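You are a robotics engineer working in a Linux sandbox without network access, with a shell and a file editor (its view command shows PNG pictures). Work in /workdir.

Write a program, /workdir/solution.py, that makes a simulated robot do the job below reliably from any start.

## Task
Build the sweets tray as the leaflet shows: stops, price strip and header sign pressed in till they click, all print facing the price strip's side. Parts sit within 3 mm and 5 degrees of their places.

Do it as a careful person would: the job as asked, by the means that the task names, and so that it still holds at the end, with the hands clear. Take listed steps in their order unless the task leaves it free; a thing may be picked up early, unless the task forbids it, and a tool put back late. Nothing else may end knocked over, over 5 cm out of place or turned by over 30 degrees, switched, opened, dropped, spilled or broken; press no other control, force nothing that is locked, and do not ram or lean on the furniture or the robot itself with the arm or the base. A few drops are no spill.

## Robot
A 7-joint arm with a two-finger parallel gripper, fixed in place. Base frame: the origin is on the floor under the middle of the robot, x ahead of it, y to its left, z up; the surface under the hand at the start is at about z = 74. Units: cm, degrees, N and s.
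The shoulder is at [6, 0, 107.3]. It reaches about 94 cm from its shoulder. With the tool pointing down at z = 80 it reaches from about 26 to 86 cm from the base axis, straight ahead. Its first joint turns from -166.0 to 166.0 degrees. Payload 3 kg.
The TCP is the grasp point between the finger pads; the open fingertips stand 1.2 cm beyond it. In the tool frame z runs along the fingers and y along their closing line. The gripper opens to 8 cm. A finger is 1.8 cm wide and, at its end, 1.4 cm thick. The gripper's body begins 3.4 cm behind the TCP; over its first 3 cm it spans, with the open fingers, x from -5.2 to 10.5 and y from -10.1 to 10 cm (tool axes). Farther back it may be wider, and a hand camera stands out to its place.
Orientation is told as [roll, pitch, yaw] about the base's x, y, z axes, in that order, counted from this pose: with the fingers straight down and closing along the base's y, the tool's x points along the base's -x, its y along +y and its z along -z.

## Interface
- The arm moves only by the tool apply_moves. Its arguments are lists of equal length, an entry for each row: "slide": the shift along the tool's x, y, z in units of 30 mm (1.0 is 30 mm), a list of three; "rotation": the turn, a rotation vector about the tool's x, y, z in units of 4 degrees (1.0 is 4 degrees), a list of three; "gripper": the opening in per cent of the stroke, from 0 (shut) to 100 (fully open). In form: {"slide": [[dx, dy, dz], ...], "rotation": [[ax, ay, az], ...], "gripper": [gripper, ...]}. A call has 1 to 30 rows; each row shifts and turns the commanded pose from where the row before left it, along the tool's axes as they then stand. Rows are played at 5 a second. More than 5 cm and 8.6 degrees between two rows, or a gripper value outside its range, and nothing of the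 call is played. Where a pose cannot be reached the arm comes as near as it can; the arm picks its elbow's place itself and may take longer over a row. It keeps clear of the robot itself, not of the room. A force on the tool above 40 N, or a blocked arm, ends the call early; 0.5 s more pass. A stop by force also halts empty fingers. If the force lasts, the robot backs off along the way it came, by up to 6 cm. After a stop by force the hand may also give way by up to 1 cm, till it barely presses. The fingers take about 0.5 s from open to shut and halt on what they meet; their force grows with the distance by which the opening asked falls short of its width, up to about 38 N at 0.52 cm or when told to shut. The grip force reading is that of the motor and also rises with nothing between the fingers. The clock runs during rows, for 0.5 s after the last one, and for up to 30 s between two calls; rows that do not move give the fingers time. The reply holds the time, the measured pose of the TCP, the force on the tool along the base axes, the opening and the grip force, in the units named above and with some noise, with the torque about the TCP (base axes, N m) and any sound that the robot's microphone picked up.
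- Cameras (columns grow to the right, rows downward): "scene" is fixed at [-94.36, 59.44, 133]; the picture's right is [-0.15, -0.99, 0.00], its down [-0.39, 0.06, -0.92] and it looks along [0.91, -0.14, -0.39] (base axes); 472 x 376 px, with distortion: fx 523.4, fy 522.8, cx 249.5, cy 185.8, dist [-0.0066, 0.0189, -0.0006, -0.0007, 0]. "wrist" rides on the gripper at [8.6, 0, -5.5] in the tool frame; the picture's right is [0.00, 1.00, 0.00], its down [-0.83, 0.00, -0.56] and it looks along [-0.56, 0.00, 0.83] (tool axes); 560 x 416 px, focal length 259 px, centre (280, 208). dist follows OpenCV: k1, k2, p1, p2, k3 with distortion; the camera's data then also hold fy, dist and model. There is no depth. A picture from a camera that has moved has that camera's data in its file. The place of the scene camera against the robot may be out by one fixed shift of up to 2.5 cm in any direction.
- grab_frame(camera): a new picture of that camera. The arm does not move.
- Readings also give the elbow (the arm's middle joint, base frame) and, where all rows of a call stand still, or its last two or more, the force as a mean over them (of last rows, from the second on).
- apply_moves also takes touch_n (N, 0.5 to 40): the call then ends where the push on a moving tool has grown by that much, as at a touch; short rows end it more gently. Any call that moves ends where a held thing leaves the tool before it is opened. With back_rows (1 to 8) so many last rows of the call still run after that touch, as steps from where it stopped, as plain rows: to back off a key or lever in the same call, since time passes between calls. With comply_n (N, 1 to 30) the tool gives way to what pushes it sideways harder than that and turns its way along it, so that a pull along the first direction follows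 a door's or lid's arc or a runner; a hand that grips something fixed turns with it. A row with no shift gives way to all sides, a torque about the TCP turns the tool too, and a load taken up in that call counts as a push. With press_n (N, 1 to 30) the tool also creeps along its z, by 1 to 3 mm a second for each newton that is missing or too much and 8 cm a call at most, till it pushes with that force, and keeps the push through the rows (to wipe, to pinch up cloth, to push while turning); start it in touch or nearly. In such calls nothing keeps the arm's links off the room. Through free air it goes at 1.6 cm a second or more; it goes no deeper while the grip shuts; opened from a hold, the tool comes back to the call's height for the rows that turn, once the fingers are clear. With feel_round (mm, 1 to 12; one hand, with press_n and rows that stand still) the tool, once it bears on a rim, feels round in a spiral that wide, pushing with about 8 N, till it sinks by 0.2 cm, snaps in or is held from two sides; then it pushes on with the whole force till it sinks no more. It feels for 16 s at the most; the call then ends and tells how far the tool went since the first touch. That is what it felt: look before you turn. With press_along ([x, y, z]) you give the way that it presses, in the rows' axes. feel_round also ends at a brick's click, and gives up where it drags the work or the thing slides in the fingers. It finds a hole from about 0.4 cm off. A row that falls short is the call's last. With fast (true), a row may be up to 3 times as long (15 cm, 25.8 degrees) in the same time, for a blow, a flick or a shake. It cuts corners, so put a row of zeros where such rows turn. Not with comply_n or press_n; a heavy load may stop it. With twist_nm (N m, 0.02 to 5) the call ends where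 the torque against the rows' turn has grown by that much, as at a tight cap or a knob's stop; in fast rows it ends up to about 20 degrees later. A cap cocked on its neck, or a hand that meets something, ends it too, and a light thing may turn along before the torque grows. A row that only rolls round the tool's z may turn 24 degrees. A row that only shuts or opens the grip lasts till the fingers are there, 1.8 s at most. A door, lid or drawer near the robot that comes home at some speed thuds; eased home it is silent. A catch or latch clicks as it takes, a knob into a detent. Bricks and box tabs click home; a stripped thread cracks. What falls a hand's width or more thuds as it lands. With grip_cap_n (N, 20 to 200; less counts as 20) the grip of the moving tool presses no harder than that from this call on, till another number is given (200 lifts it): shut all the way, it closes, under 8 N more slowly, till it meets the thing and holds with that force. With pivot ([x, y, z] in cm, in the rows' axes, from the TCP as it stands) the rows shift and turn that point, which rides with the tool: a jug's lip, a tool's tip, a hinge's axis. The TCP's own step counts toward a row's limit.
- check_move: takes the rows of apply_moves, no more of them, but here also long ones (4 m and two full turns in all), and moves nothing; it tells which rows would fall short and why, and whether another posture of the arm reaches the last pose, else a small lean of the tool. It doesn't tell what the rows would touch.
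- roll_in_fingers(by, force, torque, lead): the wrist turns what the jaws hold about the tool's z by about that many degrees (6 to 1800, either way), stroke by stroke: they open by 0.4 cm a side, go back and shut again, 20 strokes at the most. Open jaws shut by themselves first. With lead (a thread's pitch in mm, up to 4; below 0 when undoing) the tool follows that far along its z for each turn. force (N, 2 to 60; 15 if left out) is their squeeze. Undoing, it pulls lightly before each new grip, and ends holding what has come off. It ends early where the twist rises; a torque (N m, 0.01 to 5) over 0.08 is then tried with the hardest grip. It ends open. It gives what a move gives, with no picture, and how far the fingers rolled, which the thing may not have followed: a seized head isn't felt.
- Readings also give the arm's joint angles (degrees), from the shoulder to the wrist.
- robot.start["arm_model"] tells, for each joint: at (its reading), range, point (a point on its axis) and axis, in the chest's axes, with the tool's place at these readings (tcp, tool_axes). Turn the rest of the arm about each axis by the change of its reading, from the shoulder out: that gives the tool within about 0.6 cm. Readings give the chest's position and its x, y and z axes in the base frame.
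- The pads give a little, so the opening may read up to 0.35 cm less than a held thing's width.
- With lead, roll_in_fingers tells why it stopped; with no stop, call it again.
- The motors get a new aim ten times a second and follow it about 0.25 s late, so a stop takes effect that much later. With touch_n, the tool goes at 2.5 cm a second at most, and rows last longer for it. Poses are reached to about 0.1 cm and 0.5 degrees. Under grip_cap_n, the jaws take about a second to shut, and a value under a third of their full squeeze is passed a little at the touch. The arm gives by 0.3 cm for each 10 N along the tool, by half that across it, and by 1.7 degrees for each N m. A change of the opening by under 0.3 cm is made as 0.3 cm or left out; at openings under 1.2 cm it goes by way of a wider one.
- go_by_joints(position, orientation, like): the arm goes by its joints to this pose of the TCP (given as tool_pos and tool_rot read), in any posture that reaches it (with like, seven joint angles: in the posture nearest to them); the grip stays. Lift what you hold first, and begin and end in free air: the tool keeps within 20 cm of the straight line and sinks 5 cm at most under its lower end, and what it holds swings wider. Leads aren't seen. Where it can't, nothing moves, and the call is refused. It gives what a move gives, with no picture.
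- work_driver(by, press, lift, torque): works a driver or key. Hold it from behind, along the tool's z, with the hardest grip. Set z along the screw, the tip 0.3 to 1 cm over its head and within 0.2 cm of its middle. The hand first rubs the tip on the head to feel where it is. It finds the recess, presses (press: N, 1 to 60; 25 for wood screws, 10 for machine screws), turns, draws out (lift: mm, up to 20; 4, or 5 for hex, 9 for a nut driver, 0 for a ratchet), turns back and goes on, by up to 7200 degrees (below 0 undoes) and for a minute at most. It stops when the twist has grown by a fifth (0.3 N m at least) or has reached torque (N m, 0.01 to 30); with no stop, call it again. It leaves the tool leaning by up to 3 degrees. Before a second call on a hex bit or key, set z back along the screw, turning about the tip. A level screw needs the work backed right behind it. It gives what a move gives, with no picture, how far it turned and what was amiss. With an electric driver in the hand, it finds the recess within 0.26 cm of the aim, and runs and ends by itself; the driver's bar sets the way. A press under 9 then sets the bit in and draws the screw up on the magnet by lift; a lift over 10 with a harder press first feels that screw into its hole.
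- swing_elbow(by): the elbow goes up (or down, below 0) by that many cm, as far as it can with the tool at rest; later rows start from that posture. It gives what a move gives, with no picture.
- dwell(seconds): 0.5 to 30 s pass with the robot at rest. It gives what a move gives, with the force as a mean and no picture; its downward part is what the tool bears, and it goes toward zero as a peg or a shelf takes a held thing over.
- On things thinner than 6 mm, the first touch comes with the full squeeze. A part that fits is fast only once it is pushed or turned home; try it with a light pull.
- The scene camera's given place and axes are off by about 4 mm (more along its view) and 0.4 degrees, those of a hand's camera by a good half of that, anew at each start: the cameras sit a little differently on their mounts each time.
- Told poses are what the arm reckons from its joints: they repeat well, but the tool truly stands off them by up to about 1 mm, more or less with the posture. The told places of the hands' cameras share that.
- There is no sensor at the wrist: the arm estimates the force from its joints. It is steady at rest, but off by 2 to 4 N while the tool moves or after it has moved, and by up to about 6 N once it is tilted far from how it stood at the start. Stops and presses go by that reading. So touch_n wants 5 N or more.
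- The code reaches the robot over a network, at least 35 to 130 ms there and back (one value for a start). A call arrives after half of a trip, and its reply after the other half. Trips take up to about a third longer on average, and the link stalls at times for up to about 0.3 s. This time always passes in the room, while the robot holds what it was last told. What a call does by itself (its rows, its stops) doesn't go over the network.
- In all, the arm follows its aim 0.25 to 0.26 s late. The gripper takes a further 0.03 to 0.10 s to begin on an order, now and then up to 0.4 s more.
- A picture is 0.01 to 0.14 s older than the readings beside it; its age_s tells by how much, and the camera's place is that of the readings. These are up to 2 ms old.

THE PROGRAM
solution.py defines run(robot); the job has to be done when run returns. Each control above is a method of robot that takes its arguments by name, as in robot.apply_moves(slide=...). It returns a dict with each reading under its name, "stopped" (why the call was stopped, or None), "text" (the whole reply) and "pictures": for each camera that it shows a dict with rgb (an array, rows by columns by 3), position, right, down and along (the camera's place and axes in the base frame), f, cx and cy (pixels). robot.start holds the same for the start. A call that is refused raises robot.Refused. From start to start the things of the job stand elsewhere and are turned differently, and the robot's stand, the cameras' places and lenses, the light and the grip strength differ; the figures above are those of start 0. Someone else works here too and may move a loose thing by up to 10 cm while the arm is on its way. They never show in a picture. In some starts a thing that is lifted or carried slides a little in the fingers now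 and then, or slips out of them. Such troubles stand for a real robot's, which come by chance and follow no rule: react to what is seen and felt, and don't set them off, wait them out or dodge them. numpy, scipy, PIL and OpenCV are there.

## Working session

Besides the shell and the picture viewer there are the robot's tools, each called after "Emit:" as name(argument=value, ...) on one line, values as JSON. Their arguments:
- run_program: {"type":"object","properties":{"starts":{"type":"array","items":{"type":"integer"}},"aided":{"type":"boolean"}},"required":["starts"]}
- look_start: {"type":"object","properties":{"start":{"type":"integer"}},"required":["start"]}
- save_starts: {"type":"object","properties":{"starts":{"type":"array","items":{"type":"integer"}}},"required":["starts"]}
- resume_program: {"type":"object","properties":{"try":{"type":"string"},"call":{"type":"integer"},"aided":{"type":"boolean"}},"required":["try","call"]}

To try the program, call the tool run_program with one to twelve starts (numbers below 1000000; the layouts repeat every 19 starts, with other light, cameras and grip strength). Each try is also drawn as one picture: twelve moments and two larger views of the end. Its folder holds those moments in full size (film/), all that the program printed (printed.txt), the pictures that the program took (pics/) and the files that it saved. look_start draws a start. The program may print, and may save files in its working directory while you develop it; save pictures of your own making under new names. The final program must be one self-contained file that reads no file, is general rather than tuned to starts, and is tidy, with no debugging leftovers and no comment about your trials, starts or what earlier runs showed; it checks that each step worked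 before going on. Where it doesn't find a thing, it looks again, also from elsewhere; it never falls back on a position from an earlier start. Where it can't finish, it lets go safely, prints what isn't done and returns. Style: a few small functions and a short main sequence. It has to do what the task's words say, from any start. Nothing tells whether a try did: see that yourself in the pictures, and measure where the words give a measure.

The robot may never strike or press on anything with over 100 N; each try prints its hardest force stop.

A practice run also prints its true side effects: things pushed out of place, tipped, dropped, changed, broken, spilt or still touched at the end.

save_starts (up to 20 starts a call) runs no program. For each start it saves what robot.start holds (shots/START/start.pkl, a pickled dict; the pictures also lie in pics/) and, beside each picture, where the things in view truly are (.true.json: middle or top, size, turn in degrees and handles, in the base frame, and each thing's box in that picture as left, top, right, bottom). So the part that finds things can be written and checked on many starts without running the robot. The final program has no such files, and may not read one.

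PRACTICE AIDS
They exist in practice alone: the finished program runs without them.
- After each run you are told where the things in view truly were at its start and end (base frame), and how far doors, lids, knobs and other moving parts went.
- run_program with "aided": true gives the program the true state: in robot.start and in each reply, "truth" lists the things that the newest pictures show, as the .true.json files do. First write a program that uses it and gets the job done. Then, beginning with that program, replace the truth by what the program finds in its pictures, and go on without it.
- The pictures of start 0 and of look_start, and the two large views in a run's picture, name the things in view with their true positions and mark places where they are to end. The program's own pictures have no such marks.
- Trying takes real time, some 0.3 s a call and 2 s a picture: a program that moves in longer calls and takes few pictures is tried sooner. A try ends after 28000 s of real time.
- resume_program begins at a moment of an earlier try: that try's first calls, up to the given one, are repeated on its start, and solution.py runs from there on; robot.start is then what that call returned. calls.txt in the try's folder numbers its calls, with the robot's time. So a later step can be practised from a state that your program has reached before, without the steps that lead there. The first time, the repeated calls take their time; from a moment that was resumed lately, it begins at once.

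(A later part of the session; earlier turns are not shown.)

View /workdir/v/m0.png

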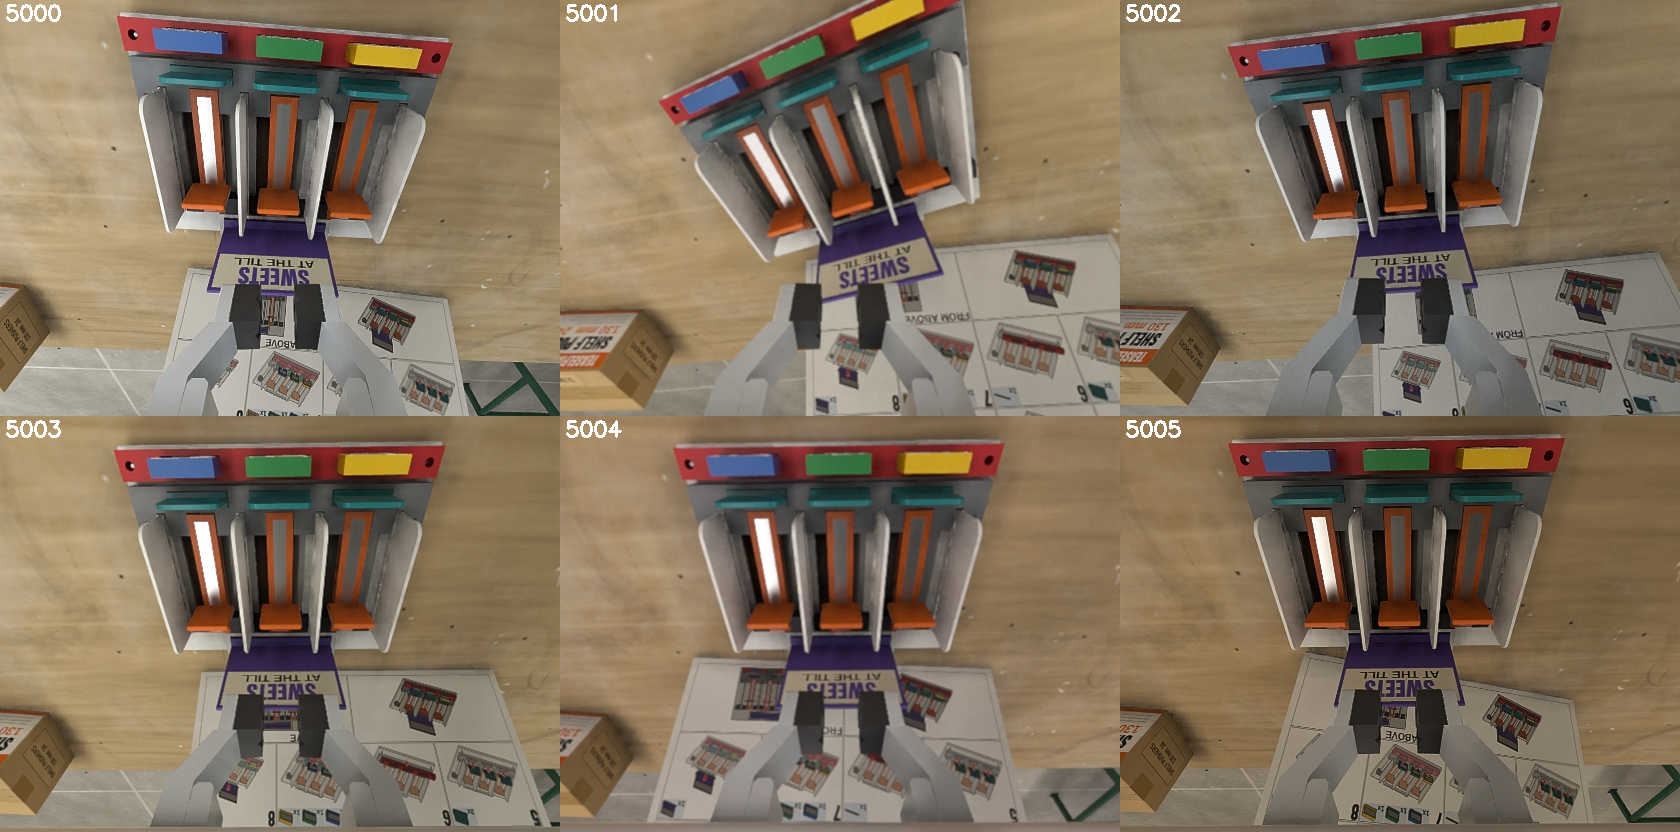

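View /workdir/v/m1.png

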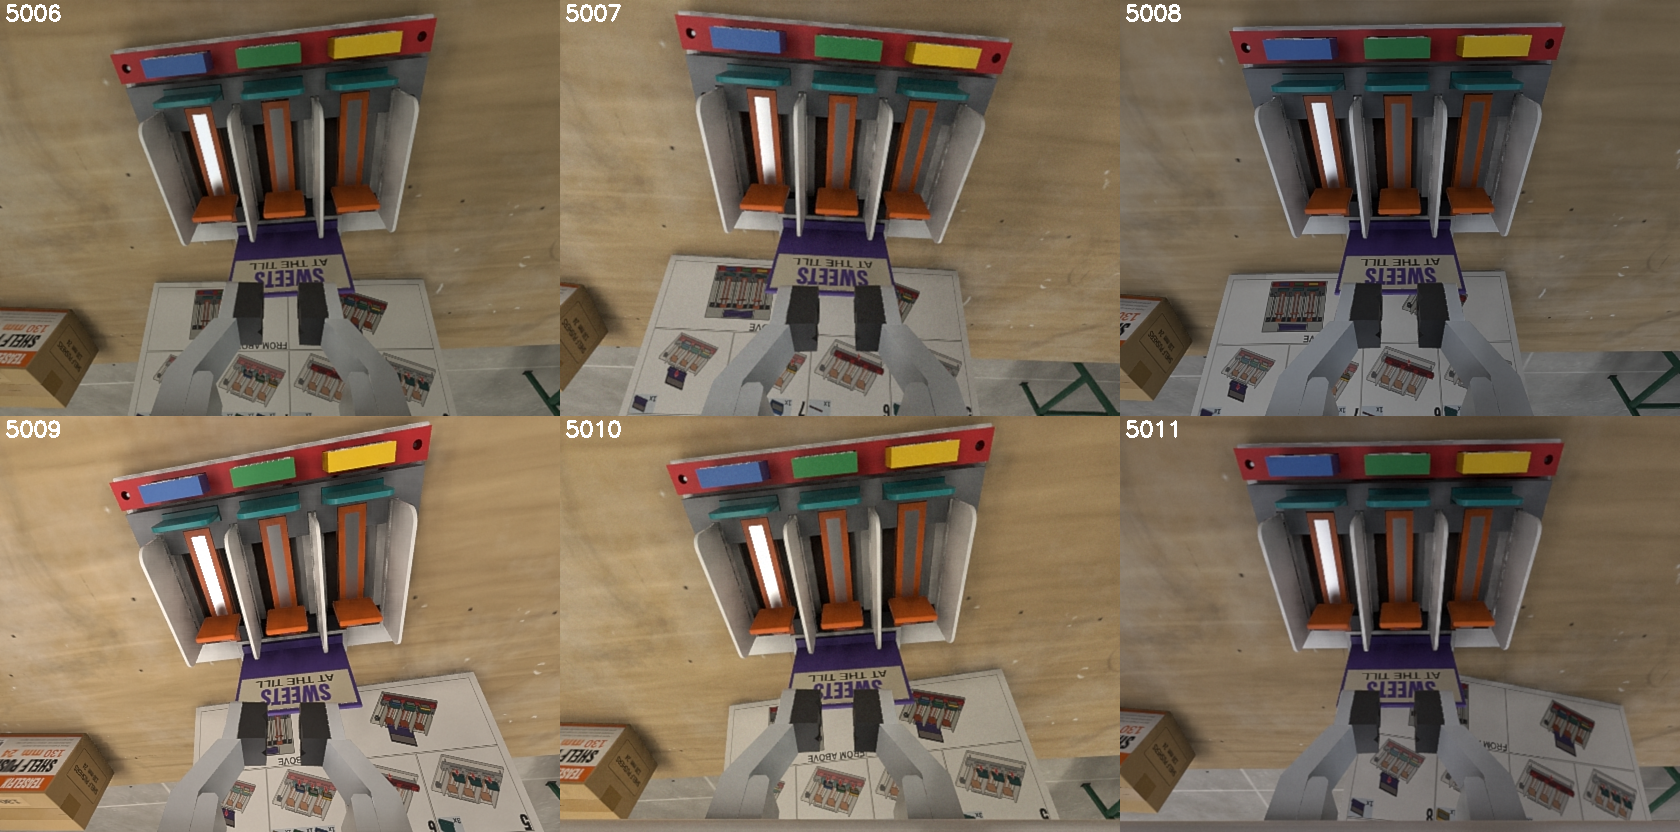

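```bash
cd /workdir && cat > t41.py <<'E'
import numpy as np
# base x y yaw; narrow; wide; 4 dividers; 3 pushers; 3 tags; 3 stops
D={
5000:"47.2 47.3 -45 51.4 51.5 42.9 43.0 54.9 40.2 40.1 55.1 45.1 50.1 50.0 45.2 52.4 42.6 47.5 47.7 42.6 52.6 35.5 45.5 40.4 40.5 45.4 35.6 47.1 37.3 42.2 42.3 37.2 47.2",
5001:"60.4 38.3 -34.4 63.9 43.2 57.1 33.2 52.1 44.6 57.9 40.6 63.7 36.7 69.5 32.7 66.5 34.7 60.7 38.6 55.0 42.6 49.3 34.3 55.1 30.4 60.9 26.4 62.3 28.4 50.7 36.4 56.5 32.4",
5002:"50.8 36.6 -45 55.0 40.9 46.4 32.3 58.5 29.5 48.6 39.4 43.6 44.4 53.5 34.5 56.1 32.1 51.0 36.9 46.1 41.9 39.1 34.8 44.0 29.9 49.0 24.9 50.7 26.7 40.8 36.5 45.7 31.6",
5003:"50.8 43.7 -45 55.0 47.9 46.4 39.4 43.7 51.5 48.7 46.5 58.5 36.7 53.5 41.5 46.1 48.9 56.1 39.1 51.1 44.0 39.1 41.8 44.0 36.9 49.0 32.0 50.7 33.8 45.7 38.7 40.8 43.7",
5004:"54.3 47.2 -45 58.5 51.5 49.9 42.9 47.2 55.1 52.0 50.0 57.1 45.2 61.9 40.1 54.6 47.6 59.5 42.6 49.6 52.5 42.6 45.4 47.5 40.5 52.5 35.5 49.2 42.2 44.3 47.2 54.2 37.3",
5005:"47.2 40.2 -45 51.4 44.4 42.9 35.9 50.0 38.1 55.0 33.1 45.1 43.0 40.1 47.9 42.5 45.4 52.5 35.6 47.5 40.5 35.5 38.4 40.5 33.4 45.4 28.5 42.2 35.2 37.2 40.1 47.2 30.2",
5006:"50.8 36.6 -45 54.9 40.9 46.4 32.4 53.5 34.6 43.6 44.4 48.6 39.5 58.4 29.5 51.1 37.1 55.9 32.0 46.1 42.0 39.0 34.9 44.0 29.9 48.9 25.0 50.7 26.7 40.8 36.6 45.7 31.7",
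5007:"43.7 43.7 -45 47.9 48.0 39.4 39.4 41.5 46.6 46.5 41.6 51.5 36.7 36.6 51.5 48.9 39.1 44.0 44.1 39.1 49.0 32.0 41.9 36.9 37.0 41.9 32.0 33.7 43.6 43.6 33.7 38.7 38.7",
5008:"54.3 47.3 -45 58.5 51.5 50.0 42.9 57.1 45.2 47.2 55.0 52.2 50.1 62.0 40.2 59.5 42.6 49.7 52.5 54.6 47.6 42.6 45.4 47.5 40.5 52.5 35.6 44.4 47.2 54.3 37.3 49.3 42.2",
5009:"71.8 -10.0 -90 77.7 -10.0 65.7 -10.0 72.2 -13.5 72.2 0.5 72.2 -20.5 72.3 -6.5 72.2 -10.0 72.2 -3.0 72.2 -17.0 62.2 -3.0 62.2 -10.0 62.3 -17.0 64.7 -3.0 64.7 -10.0 64.7 -17.0",
5010:"54.3 40.2 -45 58.5 44.3 50.0 35.8 62.0 33.0 52.2 42.9 57.1 38.0 47.2 47.9 59.5 35.5 49.7 45.4 54.6 40.5 42.6 38.4 47.6 33.4 52.5 28.4 54.3 30.2 44.4 40.1 49.3 35.1",
5011:"47.2 40.2 -45 51.5 44.4 42.9 35.9 55.0 33.1 40.1 47.9 50.0 38.0 45.1 43.0 52.5 35.6 42.6 45.4 47.5 40.5 35.5 38.3 40.5 33.4 45.5 28.4 47.2 30.2 42.2 35.2 37.3 40.1"}
L=(-7,0,7)
seats=[[(0,5.9)],[(0,-6.15)]]+[[(x,.4) for x in(-10.5,-3.5,3.5,10.5)]]*4+[[(x,.4) for x in L]]*3+[[(x,-9.6) for x in L]]*3+[[(x,-7.15) for x in L]]*3
for k,s in D.items():
    v=np.array(s.split(),float);a=np.radians(v[2]);R=np.array([[np.cos(a),-np.sin(a)],[np.sin(a),np.cos(a)]])
    p=(v[3:].reshape(-1,2)-v[:2])@R
    print(k,'worst mm',round(10*max(np.linalg.norm(np.array(c)-q,axis=1).min() for c,q in zip(seats,p)),1))
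E
python t41.py; sed -n 800,1235p solution.py
```

```text
5000 worst mm 1.2
5001 worst mm 2.1
5002 worst mm 1.8
5003 worst mm 1.4
5004 worst mm 2.0
5005 worst mm 1.1
5006 worst mm 2.2
5007 worst mm 1.7
5008 worst mm 1.1
5009 worst mm 1.0
5010 worst mm 1.1
5011 worst mm 1.5

# ---------------------------------------------------------------- the arm

DOWN = np.diag([-1.0, 1.0, -1.0, 1.0])
SHOULDER = np.array([6.0, 0.0, 0.0])
TOUCH, FIRM = 7, 15
STRIDE = 1.5


def pose_from(place):
    """The tool's pose at (bearing, radius, height, lean, side lean, spin) round the shoulder."""
    bearing, radius, height, lean, side_lean, spin = place
    return (shift(SHOULDER) @ turn(Z, bearing) @ shift(radius, 0, height)
            @ turn([side_lean, -lean, 0]) @ turn(Z, spin) @ DOWN)


def place_from(poses):
    """The reverse of pose_from, with the spin in the range of the last joint."""
    x, y, height = np.moveaxis(poses[..., :3, 3] - SHOULDER, -1, 0)
    bearing = np.arctan2(y, x)
    rest = Rotation.from_rotvec(-bearing[..., None] * Z) * Rotation.from_matrix((poses @ DOWN)[..., :3, :3])
    _, _, qz, qw = np.moveaxis(rest.as_quat(), -1, 0)
    spin = (np.degrees(2 * np.arctan2(qz, qw)) + 135) % 360 - 135
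    swing = (rest * Rotation.from_rotvec(-spin[..., None] * Z, degrees=True)).as_rotvec(degrees=True)
    return np.stack([np.degrees(bearing), np.hypot(x, y), height, -swing[..., 1], swing[..., 0], spin], -1)


def line(a, b, step=1.0):
    """Poses along the straight way from a to b, without a."""
    distance, angle = apart(a, b)
    count = int(max(distance, angle / 2) / step) + 1
    return [shift((b - a)[:3, 3] * k / count) @ a @ turn(rotvec(inv(a) @ b), k / count)
            for k in range(1, count + 1)]


def sweep(a, b, inward, upright):
    """Poses along the way round the shoulder from a to b, bent inward by so many cm and perhaps upright half way."""
    start, end = place_from(a), place_from(b)
    bend = np.r_[0, inward, 0, upright * (start + end)[3:5] / 2, 0]
    change = np.abs(end - start) + 2.5 * np.abs(bend)
    length = max(np.hypot(change[0] * 1.3, change[1]), change[[0, 3, 4, 5]].sum() / 2)
    return np.array([pose_from(start + (end - start) * part - bend * np.sin(np.pi * part))
                     for part in np.linspace(0, 1, int(length / STRIDE) + 2)])


class Joints:
    """The arm's kinematics, for many poses at once."""

    def __init__(self, start):
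        model, chest = start["arm_model"], np.array(start["chest position"])
        self.zero, self.points = np.array(model["at"]), np.array(model["point"]) + chest
        self.axes, (self.low, self.high) = unit(np.array(model["axis"])), np.array(model["range"]).T
        self.tool = shift(model["tcp"] + chest)
        self.tool[:3, :3] = Rotation.from_matrix(np.array(model["tool_axes"]).T).as_matrix()

    def forward(self, angles):
        """The tool's poses, and a point on each joint's axis and its direction."""
        chain, points, axes = np.tile(np.eye(4), (len(angles), 1, 1)), [], []
        for point, axis, change in zip(self.points, self.axes, (angles - self.zero).T):
            points.append(chain[:, :3, :3] @ point + chain[:, :3, 3])
            axes.append(chain[:, :3, :3] @ axis)
            link = np.tile(np.eye(4), (len(angles), 1, 1))
            link[:, :3, :3] = Rotation.from_rotvec(change[:, None] * axis, degrees=True).as_matrix()
            link[:, :3, 3] = point - link[:, :3, :3] @ point
            chain = chain @ link
        return chain @ self.tool, np.stack(points, 1), np.stack(axes, 1)

    def solve(self, poses):
        """Joint angles with the elbow up, and whether they reach the poses."""
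        bearing, radius, _, _, _, spin = place_from(poses).T
        angles = np.tile([0.0, 20.0, 0.0, 110.0, 0.0, 45.0, 0.0], (len(poses), 1))
        angles[:, 0], angles[:, 3], angles[:, 6] = bearing, 190 - 1.6 * radius, -spin
        weights = np.array([1, 1, 0.3, 1, 1, 1, 1])
        for _ in range(16):
            tool, points, axes = self.forward(angles)
            error = np.c_[(poses - tool)[:, :3, 3] / 30, np.radians(rotvec(poses @ inv(tool)))]
            jacobian = np.concatenate([np.cross(axes, tool[:, None, :3, 3] - points) / 30, axes], 2) * weights[:, None]
            gram = jacobian.swapaxes(1, 2) @ jacobian + 1e-3 * np.eye(6)
            step = np.degrees(jacobian @ np.linalg.solve(gram, error[..., None]))[..., 0] * weights
            angles += step / np.maximum(1, np.abs(step).max(1, keepdims=True) / 25)
        return angles, np.abs(error).max(1) < 2e-3

    def slack(self, poses):
        """By how many degrees each pose stays clear of the joints' limits and of a flat wrist or elbow."""
        angles, reached = self.solve(np.array(poses))
        low = np.maximum(self.low + 3, [-999, -999, -999, 30, -120, 8, -999])
        high = np.minimum(self.high - 3, [999, 999, 999, 999, 120, 999, 999])
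        return np.where(reached, np.minimum(angles - low, high - angles).min(1), -99)


class Arm:
    """Plays tool poses as rows and keeps the newest readings."""

    def __init__(self, robot):
        self.robot, self.reading, self.opening, self.clicks = robot, robot.start, 8.0, 0

    @property
    def pose(self):
        pose = shift(self.reading["tool_pos"])
        pose[:3, :3] = Rotation.from_euler("xyz", self.reading["tool_rot"], degrees=True).as_matrix()
        return pose @ DOWN

    @property
    def width(self):
        return self.reading["width"]

    def call(self, control, **arguments):
        try:
            self.reading = {**self.reading, **getattr(self.robot, control)(**arguments)}
        except self.robot.Refused as refusal:
            raise Trouble(f"{control} was refused: {refusal}")
        self.clicks += any(sound in self.reading["text"].partition("heard")[2] for sound in ("snap", "click"))

    def play(self, poses, **options):
        """Runs through the poses, a row for each. Tells why it stopped early, if it did."""
        steps = [inv(a) @ b for a, b in zip([self.pose] + poses, poses)]
        for first in range(0, len(steps), 30):
            rows = steps[first:first + 30]
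            self.call("apply_moves", slide=[(row[:3, 3] / 3).tolist() for row in rows],
                      rotation=[(rotvec(row) / 4).tolist() for row in rows],
                      gripper=[float(np.clip(self.opening / 8 * 100, 0, 100))] * len(rows), **options)
            if self.reading["stopped"]:
                return self.reading["stopped"]
        return None

    def follow(self, poses, pace=4.0, **options):
        """Follows a close-set way at up to pace cm a row, with a soft start and end."""
        poses = [self.pose] + poses
        gaps = [apart(a, b) for a, b in zip(poses, poses[1:])]
        run = np.cumsum([0] + [max(distance / pace, angle / 7.5) + 1e-6 for distance, angle in gaps])
        speeds = np.minimum(1, 0.4 * np.arange(1, int(run[-1] + 3) + 1))
        marks = np.cumsum(np.minimum(speeds, speeds[::-1]))
        rows = []
        for index in np.interp(marks * run[-1] / marks[-1], run, np.arange(len(run))):
            k = min(int(index), len(poses) - 2)
            a, b, part = poses[k], poses[k + 1], index - k
            rows.append(shift((b - a)[:3, 3] * part) @ a @ turn(rotvec(inv(a) @ b), part))
        return self.play(rows + rows[-1:], **options)

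    def go(self, goal, pace=2.0, **options):
        return self.follow(line(self.pose, goal), pace, **options)

    def lift(self, height, pace=2.0, **options):
        return self.go(shift(0, 0, height) @ self.pose, pace, **options)

    def feel(self, waypoints, pace=0.5, touch=TOUCH):
        """Feels its way through the poses, with a rest at each. Tells whether it met something."""
        rows = [row for a, b in zip([self.pose] + waypoints, waypoints) for row in line(a, b, pace) + [b]]
        return bool(self.play(rows, touch_n=touch))

    def lower(self, goal, *onward, **options):
        """Gets exactly above the goal, then feels its way down to it and onward."""
        return self.feel([shift(0, 0, (self.pose - goal)[2, 3]) @ goal, goal, *onward], **options)

    def aim(self, goal, point):
        """Goes to the goal; what the wrist then still lacks of its turn is made up for at a point of the tool."""
        for _ in range(3):
            if abs(rotvec(goal @ inv(self.pose))[2]) > 0.22:
                self.play([goal] * 2)
        return shift(apply(goal, point) - apply(self.pose, point)) @ self.pose

    def feel_round(self):
        """Searches for a slot with the held part, which bears on its rim."""
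        self.play([self.pose] * 4, press_n=FIRM, feel_round=3, press_along=(-self.pose[2, :3]).tolist())

    def ease(self):
        """Takes a downward push off the tool."""
        if self.reading["contact_force"][2] > TOUCH:
            self.lift(0.03 * self.reading["contact_force"][2], 0.3)

    def grip(self, opening):
        self.opening = opening
        self.play([self.pose] * 3)

    @property
    def twist(self):
        """How far the upper arm is rolled out of the posture that the plans count on."""
        return abs(self.reading["joint angles"][2])

    def raise_elbow(self):
        """Undoes the sideways drift of the elbow."""
        for _ in range(3):
            if self.twist > 15:
                self.call("swing_elbow", by=20)

    def take_posture(self, angles):
        """Changes to the posture nearest to these joint angles. The hand needs free air all round."""
        self.call("go_by_joints", position=self.reading["tool_pos"], orientation=self.reading["tool_rot"],
                  like=angles.tolist())


# ---------------------------------------------------------------- grips and room for the hand

TIP = box((-0.95, 0.95), (0, 1.4), (-0.45, 1.22))
STEM = np.r_[box((-0.95, 0.95), (0, 1.4), [-0.45]), box((-1.05, 1.05), (0, 2.55), (-2.2, -3.5))]
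CAMERA = np.array([[x, y, z] for x, z in ((9.56, -4.9), (10.96, -6.9), (7.5, -6.2), (9.0, -8.6)) for y in (-2, 2)])
BODY = Shape([np.r_[box((-2.0, 2.0), (-9.4, 9.4), [-3.4]), box((-2.3, 2.3), (-10.1, 10.1), [-4.3]),
                    box((-3.2, 3.2), (-10.3, 10.3), (-7, -10.5))],
              CAMERA, box((0, 9), (-1.2, 1.2), (-7, -9)), box((-5.3, 0), (-2.5, 2.5), (-4.5, -10.5)),
              np.r_[disc(5.2, 0, 0, -10.5), disc(5.6, 0, 0, -26)]], step=2.0)
JAW = Shape([TIP, STEM], step=1.0)
PAD = box(np.linspace(-0.9, 0.9, 10), [0], np.linspace(-0.5, 1.2, 10))
BACK = shift(0, 0, -6.5)
HOVER = 0.4


def mirrored(places, axis):
    return np.unique(np.r_[places, np.multiply(places, 1 - 2 * axis)] + 0.0, axis=0)


# Where each part can be pinched: the closing axis, the width there, and places for the TCP.
PINCHES = {
    "wide rail": [(Y, 4.1, mirrored(box((2.2, 4.8, 9.2, 11.9), [0], (1.6, 2.0, -0.3)), X)),
                  (Z, 1.58, mirrored(box((2.2, 11.9), (-1.5, 1.5), [0.79]), X))],
    "narrow rail": [(Y, 2.0, mirrored(box((2.2, 4.8, 9.2, 11.9), [0], (2.0, -0.3)), X)),
                    (Z, 1.58, mirrored(box((2.2, 11.9), (-0.9, 0.9), [0.79]), X))],
    "strip": [(Y, 2.2, mirrored(box((0, 3.5, 7, 12.1), [0], (2.1, 2.35, -0.2)), X)),
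              (Z, 1.78, mirrored(box((3.5, 11.9), (-0.8, 0.8), [0.89]), X))],
    "pusher": [(Y, 0.54, box((-1, 0, 1), [3.0], [5.15])), (X, 3.95, box([0], [3.0], (3.2, 4.6))),
               (X, 2.4, np.r_[box([0], (-5.3, -3, -1, 5.6), [1.9]), box([0], (-5.3, 0), [0.5])]),
               (Z, 1.7, box((-0.8, 0.8), (-3.5, -0.5), [0.85]))],
    "divider": [(X, 0.3, mirrored(box([0], (0, 2, 4, 5.4), (4.2, 5.3)), Y)),
                (Z, 0.8, box((-1.93, -1.65, 1.65, 1.93), (-3.3, 0, 3.3), [0.4]))],
    "stop": [(Y, 0.33, box((-1.5, 0, 1.5), [0], [3.6])),
             (X, 5.0, mirrored([[0, 1.33, 3.2], [0, 0.87, 1.0], [0, 1.12, 1.0], [0, 1.26, 2.2], [0, 0, 3.3]], Y))],
    "tag": [(X, 4.6, box([0], (-1.1, 0, 1.1), (0.6, 1.8, 3.2))), (Y, 1.2, box((-1.3, 0, 1.3), [0], (0.6, 1.8, 3.0))),
            (Z, 3.6, box((-1.2, 0, 1.2), (-1.1, 1.1), [1.8]))],
    "header": [(Y, 0.42, np.r_[box((-5, -2.5, 0, 2.5, 5), [0], [9.4]), box((-5.3, 5.3), [0], (4.5, 7))]),
               (Z, 1.4, box((-4.8, 0, 4.8), (-1.85, -1.55, 1.55, 1.85), [0.7]))],
}
SYMMETRIC = ("narrow rail", "divider", "stop", "strip")
SQUARE = (0, 0)
SKEWS = [(side * spin, side * tip) for side in (-1, 1) for spin, tip in ((11, 0), (22, 0), (0, 12), (0, 22), (18, 18))]
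NEVER = 1e3
Grips = collections.namedtuple("Grips", "poses widths weakness")
Move = collections.namedtuple("Move", "cost thing grip skew goal")


def fingers_gap(points, opening):
    """How far points in the tool's frame lie from the fingers."""
    return JAW.distance(np.c_[points[:, 0], np.abs(points[:, 1]) - opening / 2, points[:, 2]]).min(initial=9)


def list_grips(kind):
    """All grips on a kind of part: the tool's poses in the part's frame, the widths, and costs for a weak hold."""
    shape, grips = SHAPES[kind], []
    for axis, width, places in PINCHES[kind]:
        across = turn(np.cross(Y, axis), 90) @ DOWN
        for place, angle in itertools.product(places, range(-176 + 10 * int(axis[2]), 180, 16)):
            for pose in (shift(place) @ turn(axis, angle) @ across @ turn(Z, flip) for flip in (0, 180)):
                pads = [shape.distance(apply(pose, PAD + side * (width / 2 - 0.05) * Y)) < 0 for side in (-1, 1)]
                touch, points = min(pad.mean() for pad in pads), apply(inv(pose), shape.cloud)
                if touch > 0.025 and fingers_gap(points, width + 0.2) > 0.03 and BODY.distance(points).min() > 0.5:
                    lever = np.linalg.norm(((place - shape.middle) * (1 - axis))[:2])
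                    grips.append((pose, width, 0.3 / np.sqrt(touch) + 0.2 * lever))
    return Grips(*map(np.array, zip(*grips)))


def skewed(tools, skew):
    """The tool poses turned about their TCPs by two angles: round the vertical, and along their closing lines."""
    turned, axes = tools.copy(), skew[0] * Z + skew[1] * unit(np.cross(Z, tools[..., :3, 1]))
    turned[..., :3, :3] = Rotation.from_rotvec(axes, degrees=True).as_matrix() @ tools[..., :3, :3]
    return turned


def cloud_of(things):
    return np.concatenate([apply(thing.pose, thing.shape.cloud) for thing in things] + [np.zeros((0, 3))])


def near(points, centre, reach):
    return points[((points - centre) ** 2).sum(1) < reach ** 2]


def heights_of(tools, openings):
    """How high the fingers and the hand's body stay above the table at these tool poses."""
    up, level = tools[:, 2, :3], tools[:, 2, 3] - TABLE
    fingers = (np.c_[up[:, 0], -np.abs(up[:, 1]), up[:, 2]] @ JAW.corners.T).min(1) - np.abs(up[:, 1]) * openings / 2
    return level + fingers, level + (up @ BODY.corners.T).min(1)


def gaps_at(tool, opening, obstacles):
    """How far the fingers and the hand's body stay from the obstacles at a tool pose."""
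    points = apply(inv(tool), obstacles)
    points = points[((points > BODY.low - 2) & (points < np.r_[BODY.high[:2], 1.3] + 2)).all(1)]
    return fingers_gap(near(points, 0, opening / 2 + 6), opening), BODY.distance(points).min(initial=9)


def covered_up(shape, pose, obstacles, depth=0.2):
    """Whether an obstacle is in the way of a part that rises from this pose."""
    points = near(obstacles, apply(pose, shape.middle), shape.radius + 5)
    return any(shape.distance(apply(inv(pose), points - rise * Z)).min(initial=9) < -depth for rise in (0.7, 1.5, 3, 5))


def low_tops(thing):
    """Points well inside those faces of a part that look up and lie close over the table."""
    tops = apply(thing.pose, thing.shape.skin[thing.shape.normals @ thing.pose[2, :3] > 0.9])
    under = apply(inv(thing.pose), tops[:, None] + disc(0.5, 0, 0, -0.12, 6))
    return tops[(tops[:, 2] < TABLE + 2.2) & (thing.shape.distance(under).max(1) < 0)]


def least_opening(width, skew=SQUARE):
    return np.clip(width + (0.6 if skew == SQUARE else 3.2), 1.3, 8.0)


def terrain(obstacles, margin):
    """The height of the table and the obstacles on it over each cell, widened by the margin."""
    heights = np.full(GRID, TABLE, np.float32)
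    np.maximum.at(heights, cells_of(obstacles), obstacles[:, 2])
    return cv2.dilate(heights, cv2.getStructuringElement(cv2.MORPH_ELLIPSE, (2 * round(margin / CELL) + 1,) * 2))


def room_within(mask):
    """How far each cell lies inside a mask."""
    return cv2.distanceTransform(mask.astype(np.uint8), cv2.DIST_L2, 3) * CELL


def hazard(loads, room, inside):
    """What it would cost if a load slipped at each of its places: it may land on other things or leave the table."""
    scatter = 1.5 + 0.35 * (loads[..., 2].min(1) - TABLE)
    lands_on = np.exp(-(room[cells_of(loads)].min(1) / scatter) ** 2)
    falls_off = np.exp(-(inside[cells_of(loads.mean(1))] / (scatter * (1 + lands_on))) ** 2)
    return 0.6 * scatter * lands_on + 25 * falls_off


class Planner:
    """Chooses grips that suit both ends of a move, and ways between them."""

    def __init__(self, joints):
        self.joints = joints
        self.grips = {kind: list_grips(kind) for kind in PINCHES}

    def costs(self, tools, openings, obstacles):
        """What each tool pose costs: its lean, and want of room and of reach; NEVER if it cannot be."""
        costs, openings = np.full(len(tools), NEVER), np.broadcast_to(openings, len(tools))
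        lean, tilt = np.degrees(np.arccos(np.clip(-tools[:, 2, 2], -1, 1))), np.abs(tools[:, 2, 1])
        fingers, body = heights_of(tools, openings)
        index = np.flatnonzero((lean < 70) & (tilt < 0.75) & (fingers > 0.08) & (body > 0.35))
        if len(index):
            passed = np.r_[tools[index], shift(0, 0, 9) @ tools[index], tools[index] @ BACK]
            slack = self.joints.slack(passed).reshape(3, -1).min(0)
            for k, slack in zip(index[slack > 0], slack[slack > 0]):
                points = near(obstacles, tools[k, :3, 3], 30)
                beside, above = gaps_at(tools[k], openings[k], points)
                if beside > 0.08 and above > 0.35 and min(gaps_at(tools[k] @ BACK, openings[k], points)) > 0.08:
                    costs[k] = (lean[k] / 25 + max(0, 15 - slack) / 8 + 4 * max(0, 0.7 - beside) + max(0, 1.5 - above))
        return costs

    def grip_costs(self, thing, pose, others, skew=SQUARE):
        """What each grip costs on the thing in this pose. Fingers that come askew turn the part as they shut."""
        grips, obstacles = self.grips[thing.kind], cloud_of(others + [thing] * any(skew))
        if covered_up(thing.shape, pose, cloud_of(t for t in others if not t.seated and t.name != "base")):
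            return np.full(len(grips.poses), NEVER)
        tools = skewed(pose @ grips.poses, skew)
        costs = self.costs(tools, least_opening(grips.widths, skew), obstacles) + grips.weakness + np.hypot(*skew) / 10
        for k in np.flatnonzero(costs < NEVER) if any(skew) else ():
            turned, around = tools[k] @ inv(grips.poses[k]), cloud_of(others)
            if (gap_to_table(thing.shape, turned) < -0.25 or covered_up(thing.shape, turned, around, -0.2)
                    or gaps_at(tools[k], least_opening(grips.widths[k]), around)[0] < 0):
                costs[k] = NEVER
        return costs

    def first_move(self, thing, goals, stages, others, skews=(SQUARE,)):
        """The first move of the cheapest way to one of the goals, by the stages if need be."""
        picks = np.array([self.grip_costs(thing, thing.pose, others, skew) for skew in skews])
        if picks.min() >= NEVER or not goals:
            return Move(NEVER, thing, None, SQUARE, None)
        table = np.array([self.grip_costs(thing, pose, others) for pose in goals + stages])
        hops = np.array([(row + table).min(1) + 3 for row in table])
        rest = np.where(np.arange(len(table)) < len(goals), 0, NEVER)
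        for _ in range(3):
            rest = np.minimum(rest, (hops + rest).min(1))
        total = picks.min(0) + table + rest[:, None] + 3
        goal, grip = np.unravel_index(total.argmin(), total.shape)
        return Move(total.min(), thing, grip, skews[picks[:, grip].argmin()], (goals + stages)[goal])

    def shifts_for(self, thing, others, table, ledge):
        """Level shifts that run the part into nothing higher than a ledge, the best for room and reach first."""
        obstacles, shifts = cloud_of(others), []
        for offset in disc(5, 0, 0, 0, 12):
            poses = [shift(offset * part + ledge * Z) @ thing.pose for part in (0, 0.3, 0.6, 1)]
            gaps = [thing.shape.distance(apply(inv(pose), obstacles)).min() for pose in poses]
            if min(gaps) > min(gaps[0], 0.5) - 0.1 and table[cells_of(disc(4, *(thing.middle + offset)))].all():
                strain = abs(place_from(shift(offset + thing.middle) @ DOWN)[1] - 55) ** 2 / 100
                grip = min(self.grip_costs(thing, shift(offset) @ thing.pose, others).min(), 15)
                shifts.append((grip + strain - min(gaps[-1], 5), offset))
        return [offset for _, offset in sorted(shifts, key=lambda pair: pair[0])]

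    def slide_for(self, thing, others, table, push):
        """A pose of the shut fingertips just over the part or, to push it, beside it; and their shift from there."""
        obstacles, bearing = cloud_of(others), place_from(shift(thing.middle) @ DOWN)[0]
        hands = np.array([pose_from([bearing, 0, 0, lean, 0, spin])
                          for lean in (0, 16, 32, 45) for spin in (0, 90, 180, -90)])
        tips = np.r_[TIP, TIP * [1, -1, 1]] @ hands[:, :3, :3].swapaxes(1, 2)
        hands[:, :3, 3] = [-tip[tip[:, 2] < tip[:, 2].min() + 0.1].mean(0) for tip in tips]
        ledges = (0, 0.7, 1.5) if push else (0,)
        for offset in itertools.chain.from_iterable(self.shifts_for(thing, others, table, ledge) for ledge in ledges):
            points = cloud_of([thing]) - 0.4 * (offset + Z) if push else low_tops(thing) + HOVER * Z
            points = points[::len(points) // 40 + 1]
            tools = np.array([shift(point) @ hand for point in points for hand in hands]).reshape(-1, 4, 4)
            costs = self.costs(tools, 0, cloud_of(others + [thing]))
            costs += 3 * np.repeat(np.linalg.norm(points - thing.middle, axis=1), len(hands))
            for tool in tools[np.argsort(costs)[:min(60, (costs < NEVER).sum())]]:
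                if self.costs(np.array([shift(offset * part) @ tool for part in (0.5, 1)]), 0, obstacles).max() < NEVER:
                    return tool, offset
        return None

    def way(self, start, goal, opening, obstacles, table, load=None):
        """A free way round the shoulder that ends as low over the goal as is safe.

        A load, given by its points in the tool's frame, is kept low and over bare table where it can be.
        """
        margin, floor, slope, sag = (2.2, TABLE + 13, 0.2, 0) if load is None else (2.0, TABLE, 0.7, 1.2)
        ground, jaw = terrain(obstacles, margin), JAW.cloud + opening / 2 * Y
        carried = np.r_[jaw, jaw * [1, -1, 1]] if load is None else np.r_[jaw, jaw * [1, -1, 1], load]
        ways, room, inside = [], room_within(terrain(obstacles, 0.5) <= TABLE), room_within(table)
        for inward, upright in itertools.product((0, 7, -7, 14, -14, 22), (False, True)):
            tools = sweep(start, goal, inward, upright)
            needs = []
            for points in (carried, BODY.cloud):
                points = points @ tools[:, :3, :3].swapaxes(1, 2) + tools[:, None, :3, 3] * [1, 1, 0]
                needs.append((ground[cells_of(points)] - points[..., 2]).max(1) + margin)
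            need = np.max(needs, 0)
            end = max(need[-1], goal[2, 3])
            need[0], need[-1] = max(need[0], start[2, 3]), end
            need[1:-1] = need[1:-1].clip(floor) + sag
            run = np.abs(np.subtract.outer(*[np.arange(len(tools))] * 2)) * STRIDE
            tools[:, 2, 3] = (need - slope * (run - 2.5).clip(0)).max(1)
            cost = len(tools) + 0.15 * (tools[:, 2, 3] - TABLE).sum() + 20 * upright
            if load is not None:
                cost += hazard(load @ tools[:, :3, :3].swapaxes(1, 2) + tools[:, None, :3, 3], room, inside).sum()
            ways.append((cost, tools, shift(0, 0, end - goal[2, 3]) @ goal))
        for _, tools, end in sorted(ways, key=lambda way: way[0]):
            if self.joints.slack(np.r_[tools[1::2], [end]]).min() > -1:
                return line(start, tools[0]), list(tools[1:]), line(tools[-1], end)
        raise OutOfReach("no free way for the hand")
```

```bash
cd /workdir && sed -n 1235,1640p solution.py
```

```text
# ---------------------------------------------------------------- keeping track of the table

# The leaflet's steps: for each part its name, its seat's x and y on the base, and its height over the deck.
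STEPS = [
    [("wide rail", 0, WIDE_Y, 0), ("narrow rail", 0, NARROW_Y, 0)],
    [("pusher", x, LANE_Y, 0) for x in LANES],
    [("divider", x, LANE_Y, 0) for x in WALLS],
    [("stop", x, STOP_Y, 0.5) for x in LANES],
    [("strip", 0, STRIP_Y, 0)],
    [(f"{colour} tag", x, STRIP_Y, 0.8) for colour, x in zip(("yellow", "green", "blue"), LANES)],
    [("header", 0, HEADER_Y, 0.15)],
]
PLACES = sum(STEPS, [])
CLICKING, LIFTABLE = ("stop", "strip", "header"), ("pusher", "divider", "tag")
RADII = np.linalg.norm(POINTS - SHOULDER[:2], axis=-1)
BEARINGS = np.degrees(np.arctan2(POINTS[..., 1], POINTS[..., 0] - SHOULDER[0]))


def within(radius, point):
    """A mask of the cells round a point."""
    return np.linalg.norm(POINTS - point[:2], axis=-1) < radius


def seats_of(place):
    """The poses on the base that fill a place."""
    name, x, y, height = place
    return [shift(x, y, DECK + height) @ turn(Z, angle) for angle in ((0, 180) if name in SYMMETRIC else (0,))]


def along_table(thing, pose):
    """The pose nearest to the given one that the thing can get to by sliding and turning on the table."""
    slide = (apply(pose, thing.shape.middle) - thing.middle) * [1, 1, 0]
    return shift(slide) @ about(thing.middle, turn(Z, rotvec(pose @ inv(thing.pose))[2])) @ thing.pose


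class Bench:
    """Knows where the things are, and keeps that up to date with the hand camera."""

    def __init__(self, robot):
        self.arm, self.planner = Arm(robot), Planner(Joints(robot.start))
        self.lost = [Thing(name) for name in PAINTS for _ in range(COUNTS.get(name, 1))]
        self.base, self.loose, self.sought, self.table = self.lost[0], [], set(), np.zeros(GRID, bool)
        self.held = self.hold = self.first_hold = self.sure = None

    def things(self, *but):
        return [thing for thing in self.base.group * (self.base not in self.lost) + self.loose if thing not in but]

    def obstacles(self):
        """Points of all things, also of lost ones where they were last."""
        return cloud_of(self.things() + [part for t in self.lost if t.pose is not None for part in t.group])

    def open(self, places):
        return [place for place in places if place not in [part.seated for part in self.base.riders]]

    def due(self):
        """The open places of the first step that is not done."""
        return next(filter(None, map(self.open, STEPS)), [])

    def seat(self, thing, place, seat):
        self.forget(thing)
        self.base.riders[thing], thing.seated, thing.pose = seat, place, self.base.pose @ seat

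    def forget(self, thing):
        self.lost, self.loose = ([other for other in group if other is not thing] for group in (self.lost, self.loose))
        self.base.riders.pop(thing, None)
        self.sought.discard(thing)
        thing.seated = None

    def lose(self, thing):
        self.forget(thing)
        self.lost.append(thing)

    def found(self, thing, pose):
        """Notes where a thing is; a part that sits in an open seat counts as seated."""
        self.forget(thing)
        thing.put(pose)
        self.loose += [thing] * (thing is not self.base)
        for place, seat in self.open_seats(thing):
            if np.less(apart(self.base.pose @ seat, pose), (0.35, 4)).all():
                self.seat(thing, place, seat)

    def open_seats(self, thing):
        places = self.open(PLACES) if self.base not in self.lost else []
        return [(place, seat) for place in places if place[0] == thing.name for seat in seats_of(place)]

    def head_for(self, goal):
        """Moves the hand along a free way to the goal, or as low over it as is safe. Tells whether it got there."""
        load = self.held and apply(self.hold, self.held.shape.cloud[::2])
        up, across, down = self.planner.way(self.arm.pose, goal, self.arm.opening, self.obstacles(), self.table, load)
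        for poses, pace in ((up, 2.5), (across, 3.5 if self.held else 4.8), (down, 2.5)):
            if np.greater(apart(self.arm.pose, poses[-1]), (0.6, 1.5)).any() and self.arm.follow(poses, pace):
                raise Trouble(f"the arm was stopped on its way ({self.arm.reading['stopped']})")
        self.arm.raise_elbow()
        return np.less(apart(self.arm.pose, down[-1]), (1.0, 3)).all()

    def travel(self, goal):
        """Heads for the goal. If the shoulder has turned over, an empty hand first goes up to set that right."""
        arrived = self.head_for(goal)
        if self.arm.twist > 60 and not self.held:
            bearing, *_, spin = place_from(goal)
            self.head_for(pose_from([bearing, 56, 108, 0, 0, spin]))
            self.arm.take_posture(self.planner.joints.solve(self.arm.pose[None])[0][0])
            arrived = self.head_for(goal)
        if not arrived:
            raise OutOfReach("the arm did not get to its pose")

    def snap(self):
        self.arm.call("grab_frame", camera="wrist")
        view = View(self.arm.reading["pictures"]["wrist"], self.arm.pose, self.arm.width)
        return view

    def visit(self, places):
        """Takes a picture from each of the places (bearing, radius, height, spin) that the hand can get to."""
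        views = []
        for bearing, radius, height, spin in places:
            goal = pose_from([bearing, radius, height, 0, 0, spin])
            with contextlib.suppress(OutOfReach):
                if self.planner.joints.slack([goal])[0] > 0:
                    self.travel(goal)
                    views.append(self.snap())
        return views

    def overview(self, bearings):
        bearings = sorted(bearings, reverse=bool(place_from(self.arm.pose)[0] > np.mean(bearings)))
        return self.visit([(b, 36, 112, 0) for b in bearings] + [(b, 58, 110, 0) for b in bearings[::-1]])

    def circle(self, point, height):
        """Pictures of a point from four sides."""
        bearing, radius = place_from(shift(point) @ DOWN)[:2]
        spins = sorted((-80, 0, 80, 170), reverse=bool(place_from(self.arm.pose)[5] > 45))
        radius = np.clip(radius - 2, 34, 76 - 0.3 * (height - 88))
        return self.visit([(bearing, radius, height, spin) for spin in spins])

    def detect(self, thing, views, area, tumbled=True, strict=False):
        """Looks for a lost thing in the pictures."""
        hints = [self.base.pose @ seat for _, seat in self.open_seats(thing)] + [thing.pose] * (thing.pose is not None)
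        area = area & self.table & ((RADII < 100) | (thing.name == "carton"))
        hints = hints if tumbled and thing.kind in PINCHES else None
        best = views and area.any() and detect(thing, views, self.things(thing), area, hints)
        if best and (borne_out(best) or not strict):
            self.found(thing, best.pose)

    def survey(self):
        """Finds the things and calibrates the camera on them. Parts that are still in doubt then count as lost."""
        views = self.overview(range(-40, 86, 25))
        View.mount, View.wood = np.eye(4), table_tint(views)
        self.table = table_top(views)
        for thing in self.lost[:]:
            self.detect(thing, views, True, tumbled=False)
        if self.base not in self.lost:
            views += self.circle(self.base.middle, 96)
        parts = [thing for thing in self.things() if thing.name not in PATCHES]
        align(parts, views, self.things(), ON_TABLE, np.r_[2 * REACHES, REACHES, REACHES], calibrate=True)
        for thing in parts:
            if not borne_out(fit(thing, thing.pose, views, self.things(thing), NUDGED)):
                self.lose(thing)

    def inspect(self, thing):
        """Finds out from close by, and from all sides, just how a part lies."""
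        self.lose(thing)
        views = self.circle(thing.middle, thing.middle[2] + 13)
        self.track(views)
        self.detect(thing, views, within(thing.shape.radius + 4, thing.middle), strict=True)

    def search(self, needed):
        """Looks for the parts that are newly lost or needed now: round where each was last, then everywhere."""
        bearings = [b for b in range(-78, 123, 25) if self.table[(np.abs(BEARINGS - b) < 8) & (RADII < 85)].any()]
        for thing in [t for t in self.lost if t.name in needed or t.name not in PATCHES and t not in self.sought]:
            for wide in (False, True):
                if thing in self.lost and (wide or thing.pose is not None):
                    views = self.overview(bearings) if wide else self.circle(thing.middle, 102)
                    self.track(views)
                    self.detect(thing, views, wide or within(25, thing.middle))
                    if thing not in self.lost and thing is not self.base:
                        self.inspect(thing)
            self.sought.update([thing] * (thing in self.lost))

    def track(self, views, wanted=None):
        """Updates the things that show well in the pictures; those that are gone count as lost."""
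        for thing in self.things(*self.base.riders):
            scene = self.things(thing) + [self.held] * bool(self.held)
            enough = 0.06 if thing is wanted else 0.25
            good = [view for view in views if showing(thing, view, scene + [thing]) > enough]
            if good and thing.name not in PATCHES:
                outcome = fit(thing, thing.pose, good, scene, NUDGED)
                if thing is self.base:
                    steady = fit(thing, thing.pose, good, scene, UNTURNED, REACHES[3:])
                    outcome = steady if steady.edges > outcome.edges - 0.1 else outcome
                if borne_out(outcome):
                    thing.put(along_table(thing, outcome.pose))
                elif thing is wanted or outcome.paint + outcome.edges < 0.8:
                    self.lose(thing)

    def watch_load(self, view):
        """Fits the held part to the picture, and looks further if it seems to have slid or swung in the fingers."""
        tool, scene, held = self.arm.pose, self.things(), self.held

        def attempt(drop, angle=None):
            start = shift(0, 0, -drop) @ tool @ self.first_hold
            if angle is not None:
                points = apply(start, held.shape.cloud)
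                pinched = points[np.linalg.norm(apply(inv(tool), points)[:, ::2], axis=1).argmin()]
                start = about(pinched, turn(tool[:3, 1], angle)) @ start
            outcome = fit(held, start, [view], scene, IN_HAND if angle is None else SLIPPED, REACHES[2:], tool)
            doubt = 0.05 * (drop > 0) if angle is None else 0.17
            return outcome._replace(score=outcome.exact + outcome.score / 8 - doubt)

        best = first = attempt(0)
        if best.score < 1.1:
            best = best_of([best] + [attempt(drop) for drop in np.arange(0.2, 3, 0.2)])
        if best.score < 0.9:
            angles = np.arange(-8, 9) * 20 / max(held.shape.radius, 4)
            best = best_of([best] + [attempt(drop, angle) for drop in (0, 0.6, 1.2) for angle in angles])
        held.pose, self.hold, self.sure = best.pose, inv(tool) @ best.pose, best.score > 0.62
        if best is not first:
            self.first_hold = self.hold

    def look(self, wanted=None):
        """Takes a picture and updates what it shows, also how the held part sits in the hand."""
        view = self.snap()
        if self.held and self.arm.width < 0.1:
            raise Trouble(f"the {self.held.name} slipped out")
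        if self.held:
            self.watch_load(view)
        self.track([view], wanted)
        if wanted in self.lost:
            raise Trouble(f"the {wanted.name} is not where it was")
        return view

    def check(self, part, views):
        """Whether the pictures show a seated part in its seat, and the right way round."""
        outcome, turned = (fit(part, part.pose @ turn(Z, angle), views, self.things(part), NUDGED)
                           for angle in (0, 180))
        backwards = (part.name not in SYMMETRIC and turned.paint > outcome.paint + 0.1
                     and turned.edges > outcome.edges - 0.08)
        return borne_out(outcome) and np.less(apart(outcome.pose, part.pose), (0.3, 4)).all() and not backwards

    def stages(self, thing, rests):
        """Poses at free spots of the table in which the part could be set down."""
        free = np.ones(GRID, bool)
        free[cells_of(self.obstacles())] = False
        room = np.minimum(room_within(free), 2 * (room_within(self.table) - 2)) - thing.shape.radius
        merit = (np.minimum(room, 11) - 0.3 * np.maximum(np.abs(RADII - 58) - 10, 0)
                 - 0.06 * np.linalg.norm(POINTS - thing.middle[:2], axis=-1))
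        merit[(room < 1.5) | (np.abs(RADII - 56) > 18)] = -NEVER
        poses = []
        for _ in range(2):
            if merit.max() > -NEVER:
                spot = POINTS[np.unravel_index(merit.argmax(), GRID)]
                merit[within(20, spot)] = -NEVER
                poses += [shift(spot, TABLE) @ turn(Z, yaw) @ rest for yaw in range(0, 360, 45) for rest in rests]
        return poses


# ---------------------------------------------------------------- handling the parts

# The strip is let go on its pins, as the fingers find no room lower down.
LET_GO = {"strip": 0.9}


def widest_opening(bench, thing, tool, least):
    """As wide an opening for the approach as there is room for."""
    obstacles = cloud_of(bench.things(thing))
    return max([least] + [opening for opening in np.minimum(least + np.array([0.4, 0.8, 1.4]), 8.0)
                          if gaps_at(tool, opening, obstacles)[0] > 0.3 and heights_of(tool[None], opening)[0] > 0.08])


def take(bench, move):
    """Pinches a part, checks that it is held, and lifts it."""
    arm, thing = bench.arm, move.thing
    grip, width, _ = (column[move.grip] for column in bench.planner.grips[thing.kind])

    def goal():
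        return skewed(thing.pose @ grip, move.skew)

    arm.opening = widest_opening(bench, thing, goal(), least_opening(width, move.skew))
    bench.travel(goal() @ BACK)
    missing = len(bench.lost)
    bench.look(thing)
    if len(bench.lost) > missing:
        raise Trouble(f"the {bench.lost[-1].name} is not where it was")
    if arm.lower(goal() @ BACK, goal()):
        raise Trouble(f"the hand met something on its way to the {thing.name}")
    bench.look(thing)
    off = apart(arm.pose, goal())[0]
    if off > 0.6 or off > 0.17 and arm.feel([goal()]):
        raise Trouble(f"the fingers are not round the {thing.name}")
    arm.grip(0)
    square = width - 0.45 < arm.width < width + 0.25
    if arm.width < 0.1 or not (square or any(move.skew)):
        bench.lose(thing)
        raise Trouble(f"the fingers missed the {thing.name}")
    miss, hold = inv(arm.pose) @ goal(), inv(arm.pose) @ thing.pose
    if square:
        hold = shift(miss[:3, 3] * [1, 0, 1]) @ turn(Y, rotvec(miss)[1]) @ inv(grip)
    bench.forget(thing)
    bench.held, bench.hold, bench.first_hold = thing, hold, hold
    if arm.lift(1.5, 0.6):
        raise Trouble(f"the {thing.name} did not come up")
    if any(move.skew):
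        put_down(bench)
        bench.inspect(thing)


def let_go(bench):
    """Opens the fingers a little and draws them back."""
    arm = bench.arm
    bench.held = None
    arm.ease()
    arm.grip(least_opening(arm.width + 0.1))
    arm.go(arm.pose @ BACK)


def set_down(bench, pose):
    """Stands or lays the held part on the table."""
    thing = bench.held
    bench.travel(shift(0, 0, 2.5) @ pose @ inv(bench.hold))
    planned = bench.hold
    bench.look()
    if bench.sure and apart(planned, bench.hold)[1] < 5:
        goal = shift(0, 0, -0.1) @ pose @ inv(bench.hold)
    else:
        goal = shift(0, 0, -1.0) @ pose @ inv(planned)
    bench.arm.lower(goal, pace=0.3)
    let_go(bench)
    bench.found(thing, pose)
    bench.look(thing)


def slide(bench, thing, push):
    """Draws or pushes a part along with the fingertips, if that can be done, to where it may be pinched."""
    arm = bench.arm
    plan = thing.slides < 8 and bench.planner.slide_for(thing, bench.things(thing), bench.table, push)
    if not plan:
        return False
    (tool, offset), before = plan, thing.middle
    thing.slides += 1
    arm.opening = 0
    bench.travel(tool @ BACK)
    bench.look(thing)
    tool = shift(thing.middle - before) @ tool
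    if push:
        arm.lower(tool @ BACK, tool, shift(offset) @ tool, pace=0.3)
    elif arm.lower(tool @ BACK, tool, shift(0, 0, -2.1 * HOVER) @ tool, pace=0.3) and apart(arm.pose, tool)[0] < 1:
        pressed = shift(0, 0, -0.11) @ arm.pose
        for start, end in itertools.pairwise(shift(offset * part) @ pressed for part in (0, 0.5, 1)):
            arm.play([start] + line(start, end, 0.1))
    thing.put(shift((arm.pose - tool)[:2, 3], 0) @ thing.pose)
    arm.go(arm.pose @ BACK)
    bench.inspect(thing)
    return True


def put_down(bench):
    """Puts the held part on a free spot, turning it as little as may be."""
    thing, arm = bench.held, bench.arm
    now = thing.pose = arm.pose @ bench.hold
    poses = np.array(bench.stages(thing, thing.shape.rests)).reshape(-1, 4, 4)
    costs = bench.planner.costs(poses @ inv(bench.hold), least_opening(arm.width), bench.obstacles())
    costs += 6 * (1 - poses[:, 2, :3] @ now[2, :3]) + [apart(pose, now)[1] / 180 for pose in poses]
    if costs.min(initial=NEVER) >= NEVER:
        raise Trouble(f"no spot for the {thing.name}")
    set_down(bench, poses[costs.argmin()])


def press(arm):
    """Pushes straight down, harder each time, till there is a click."""
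    clicks = arm.clicks
    for force in (22, 29, 36):
        if arm.clicks == clicks:
            arm.lift(-1.0 - 0.03 * force, 0.1, touch_n=force)
            arm.ease()
    return arm.clicks > clicks


def insert(bench, seat):
    """Lowers the held part into its seat on the tray. Gives how far above it the hand has stopped."""
    arm, thing = bench.arm, bench.held

    def above(height):
        return shift(0, 0, height) @ bench.base.pose @ seat @ inv(bench.hold)

    def look():
        bench.look(bench.base)
        cramped = bench.planner.costs(above(depth)[None], arm.width, cloud_of(bench.things()))[0] >= NEVER
        if not bench.sure or cramped and np.greater(apart(planned, bench.hold), (0.25, 3)).any():
            raise Trouble(f"the {thing.name} has slid too far in the fingers")

    depth, planned = LET_GO.get(thing.kind, 0), bench.hold
    bench.travel(above(3.8))
    look()
    if arm.lower(above(2.3)):
        raise Trouble(f"something is in the way of the {thing.name}")
    for _ in range(2):
        look()
        start = arm.aim(above(2.3), apply(bench.hold, np.zeros(3)))
        way_down = 2.3 - depth + 0.15 + apart(inv(planned), inv(bench.hold))[0]
        arm.feel([start, shift(0, 0, -way_down) @ start], pace=0.25, touch=FIRM)
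        if (arm.pose - above(0))[2, 3] > 2.1:
            raise Trouble(f"something lies on the seat of the {thing.name}")
        if arm.width > 0.1 and (arm.pose - above(depth))[2, 3] > 0.5:
            arm.feel_round()
        left = (arm.pose - above(depth))[2, 3]
        if arm.width < 0.1:
```

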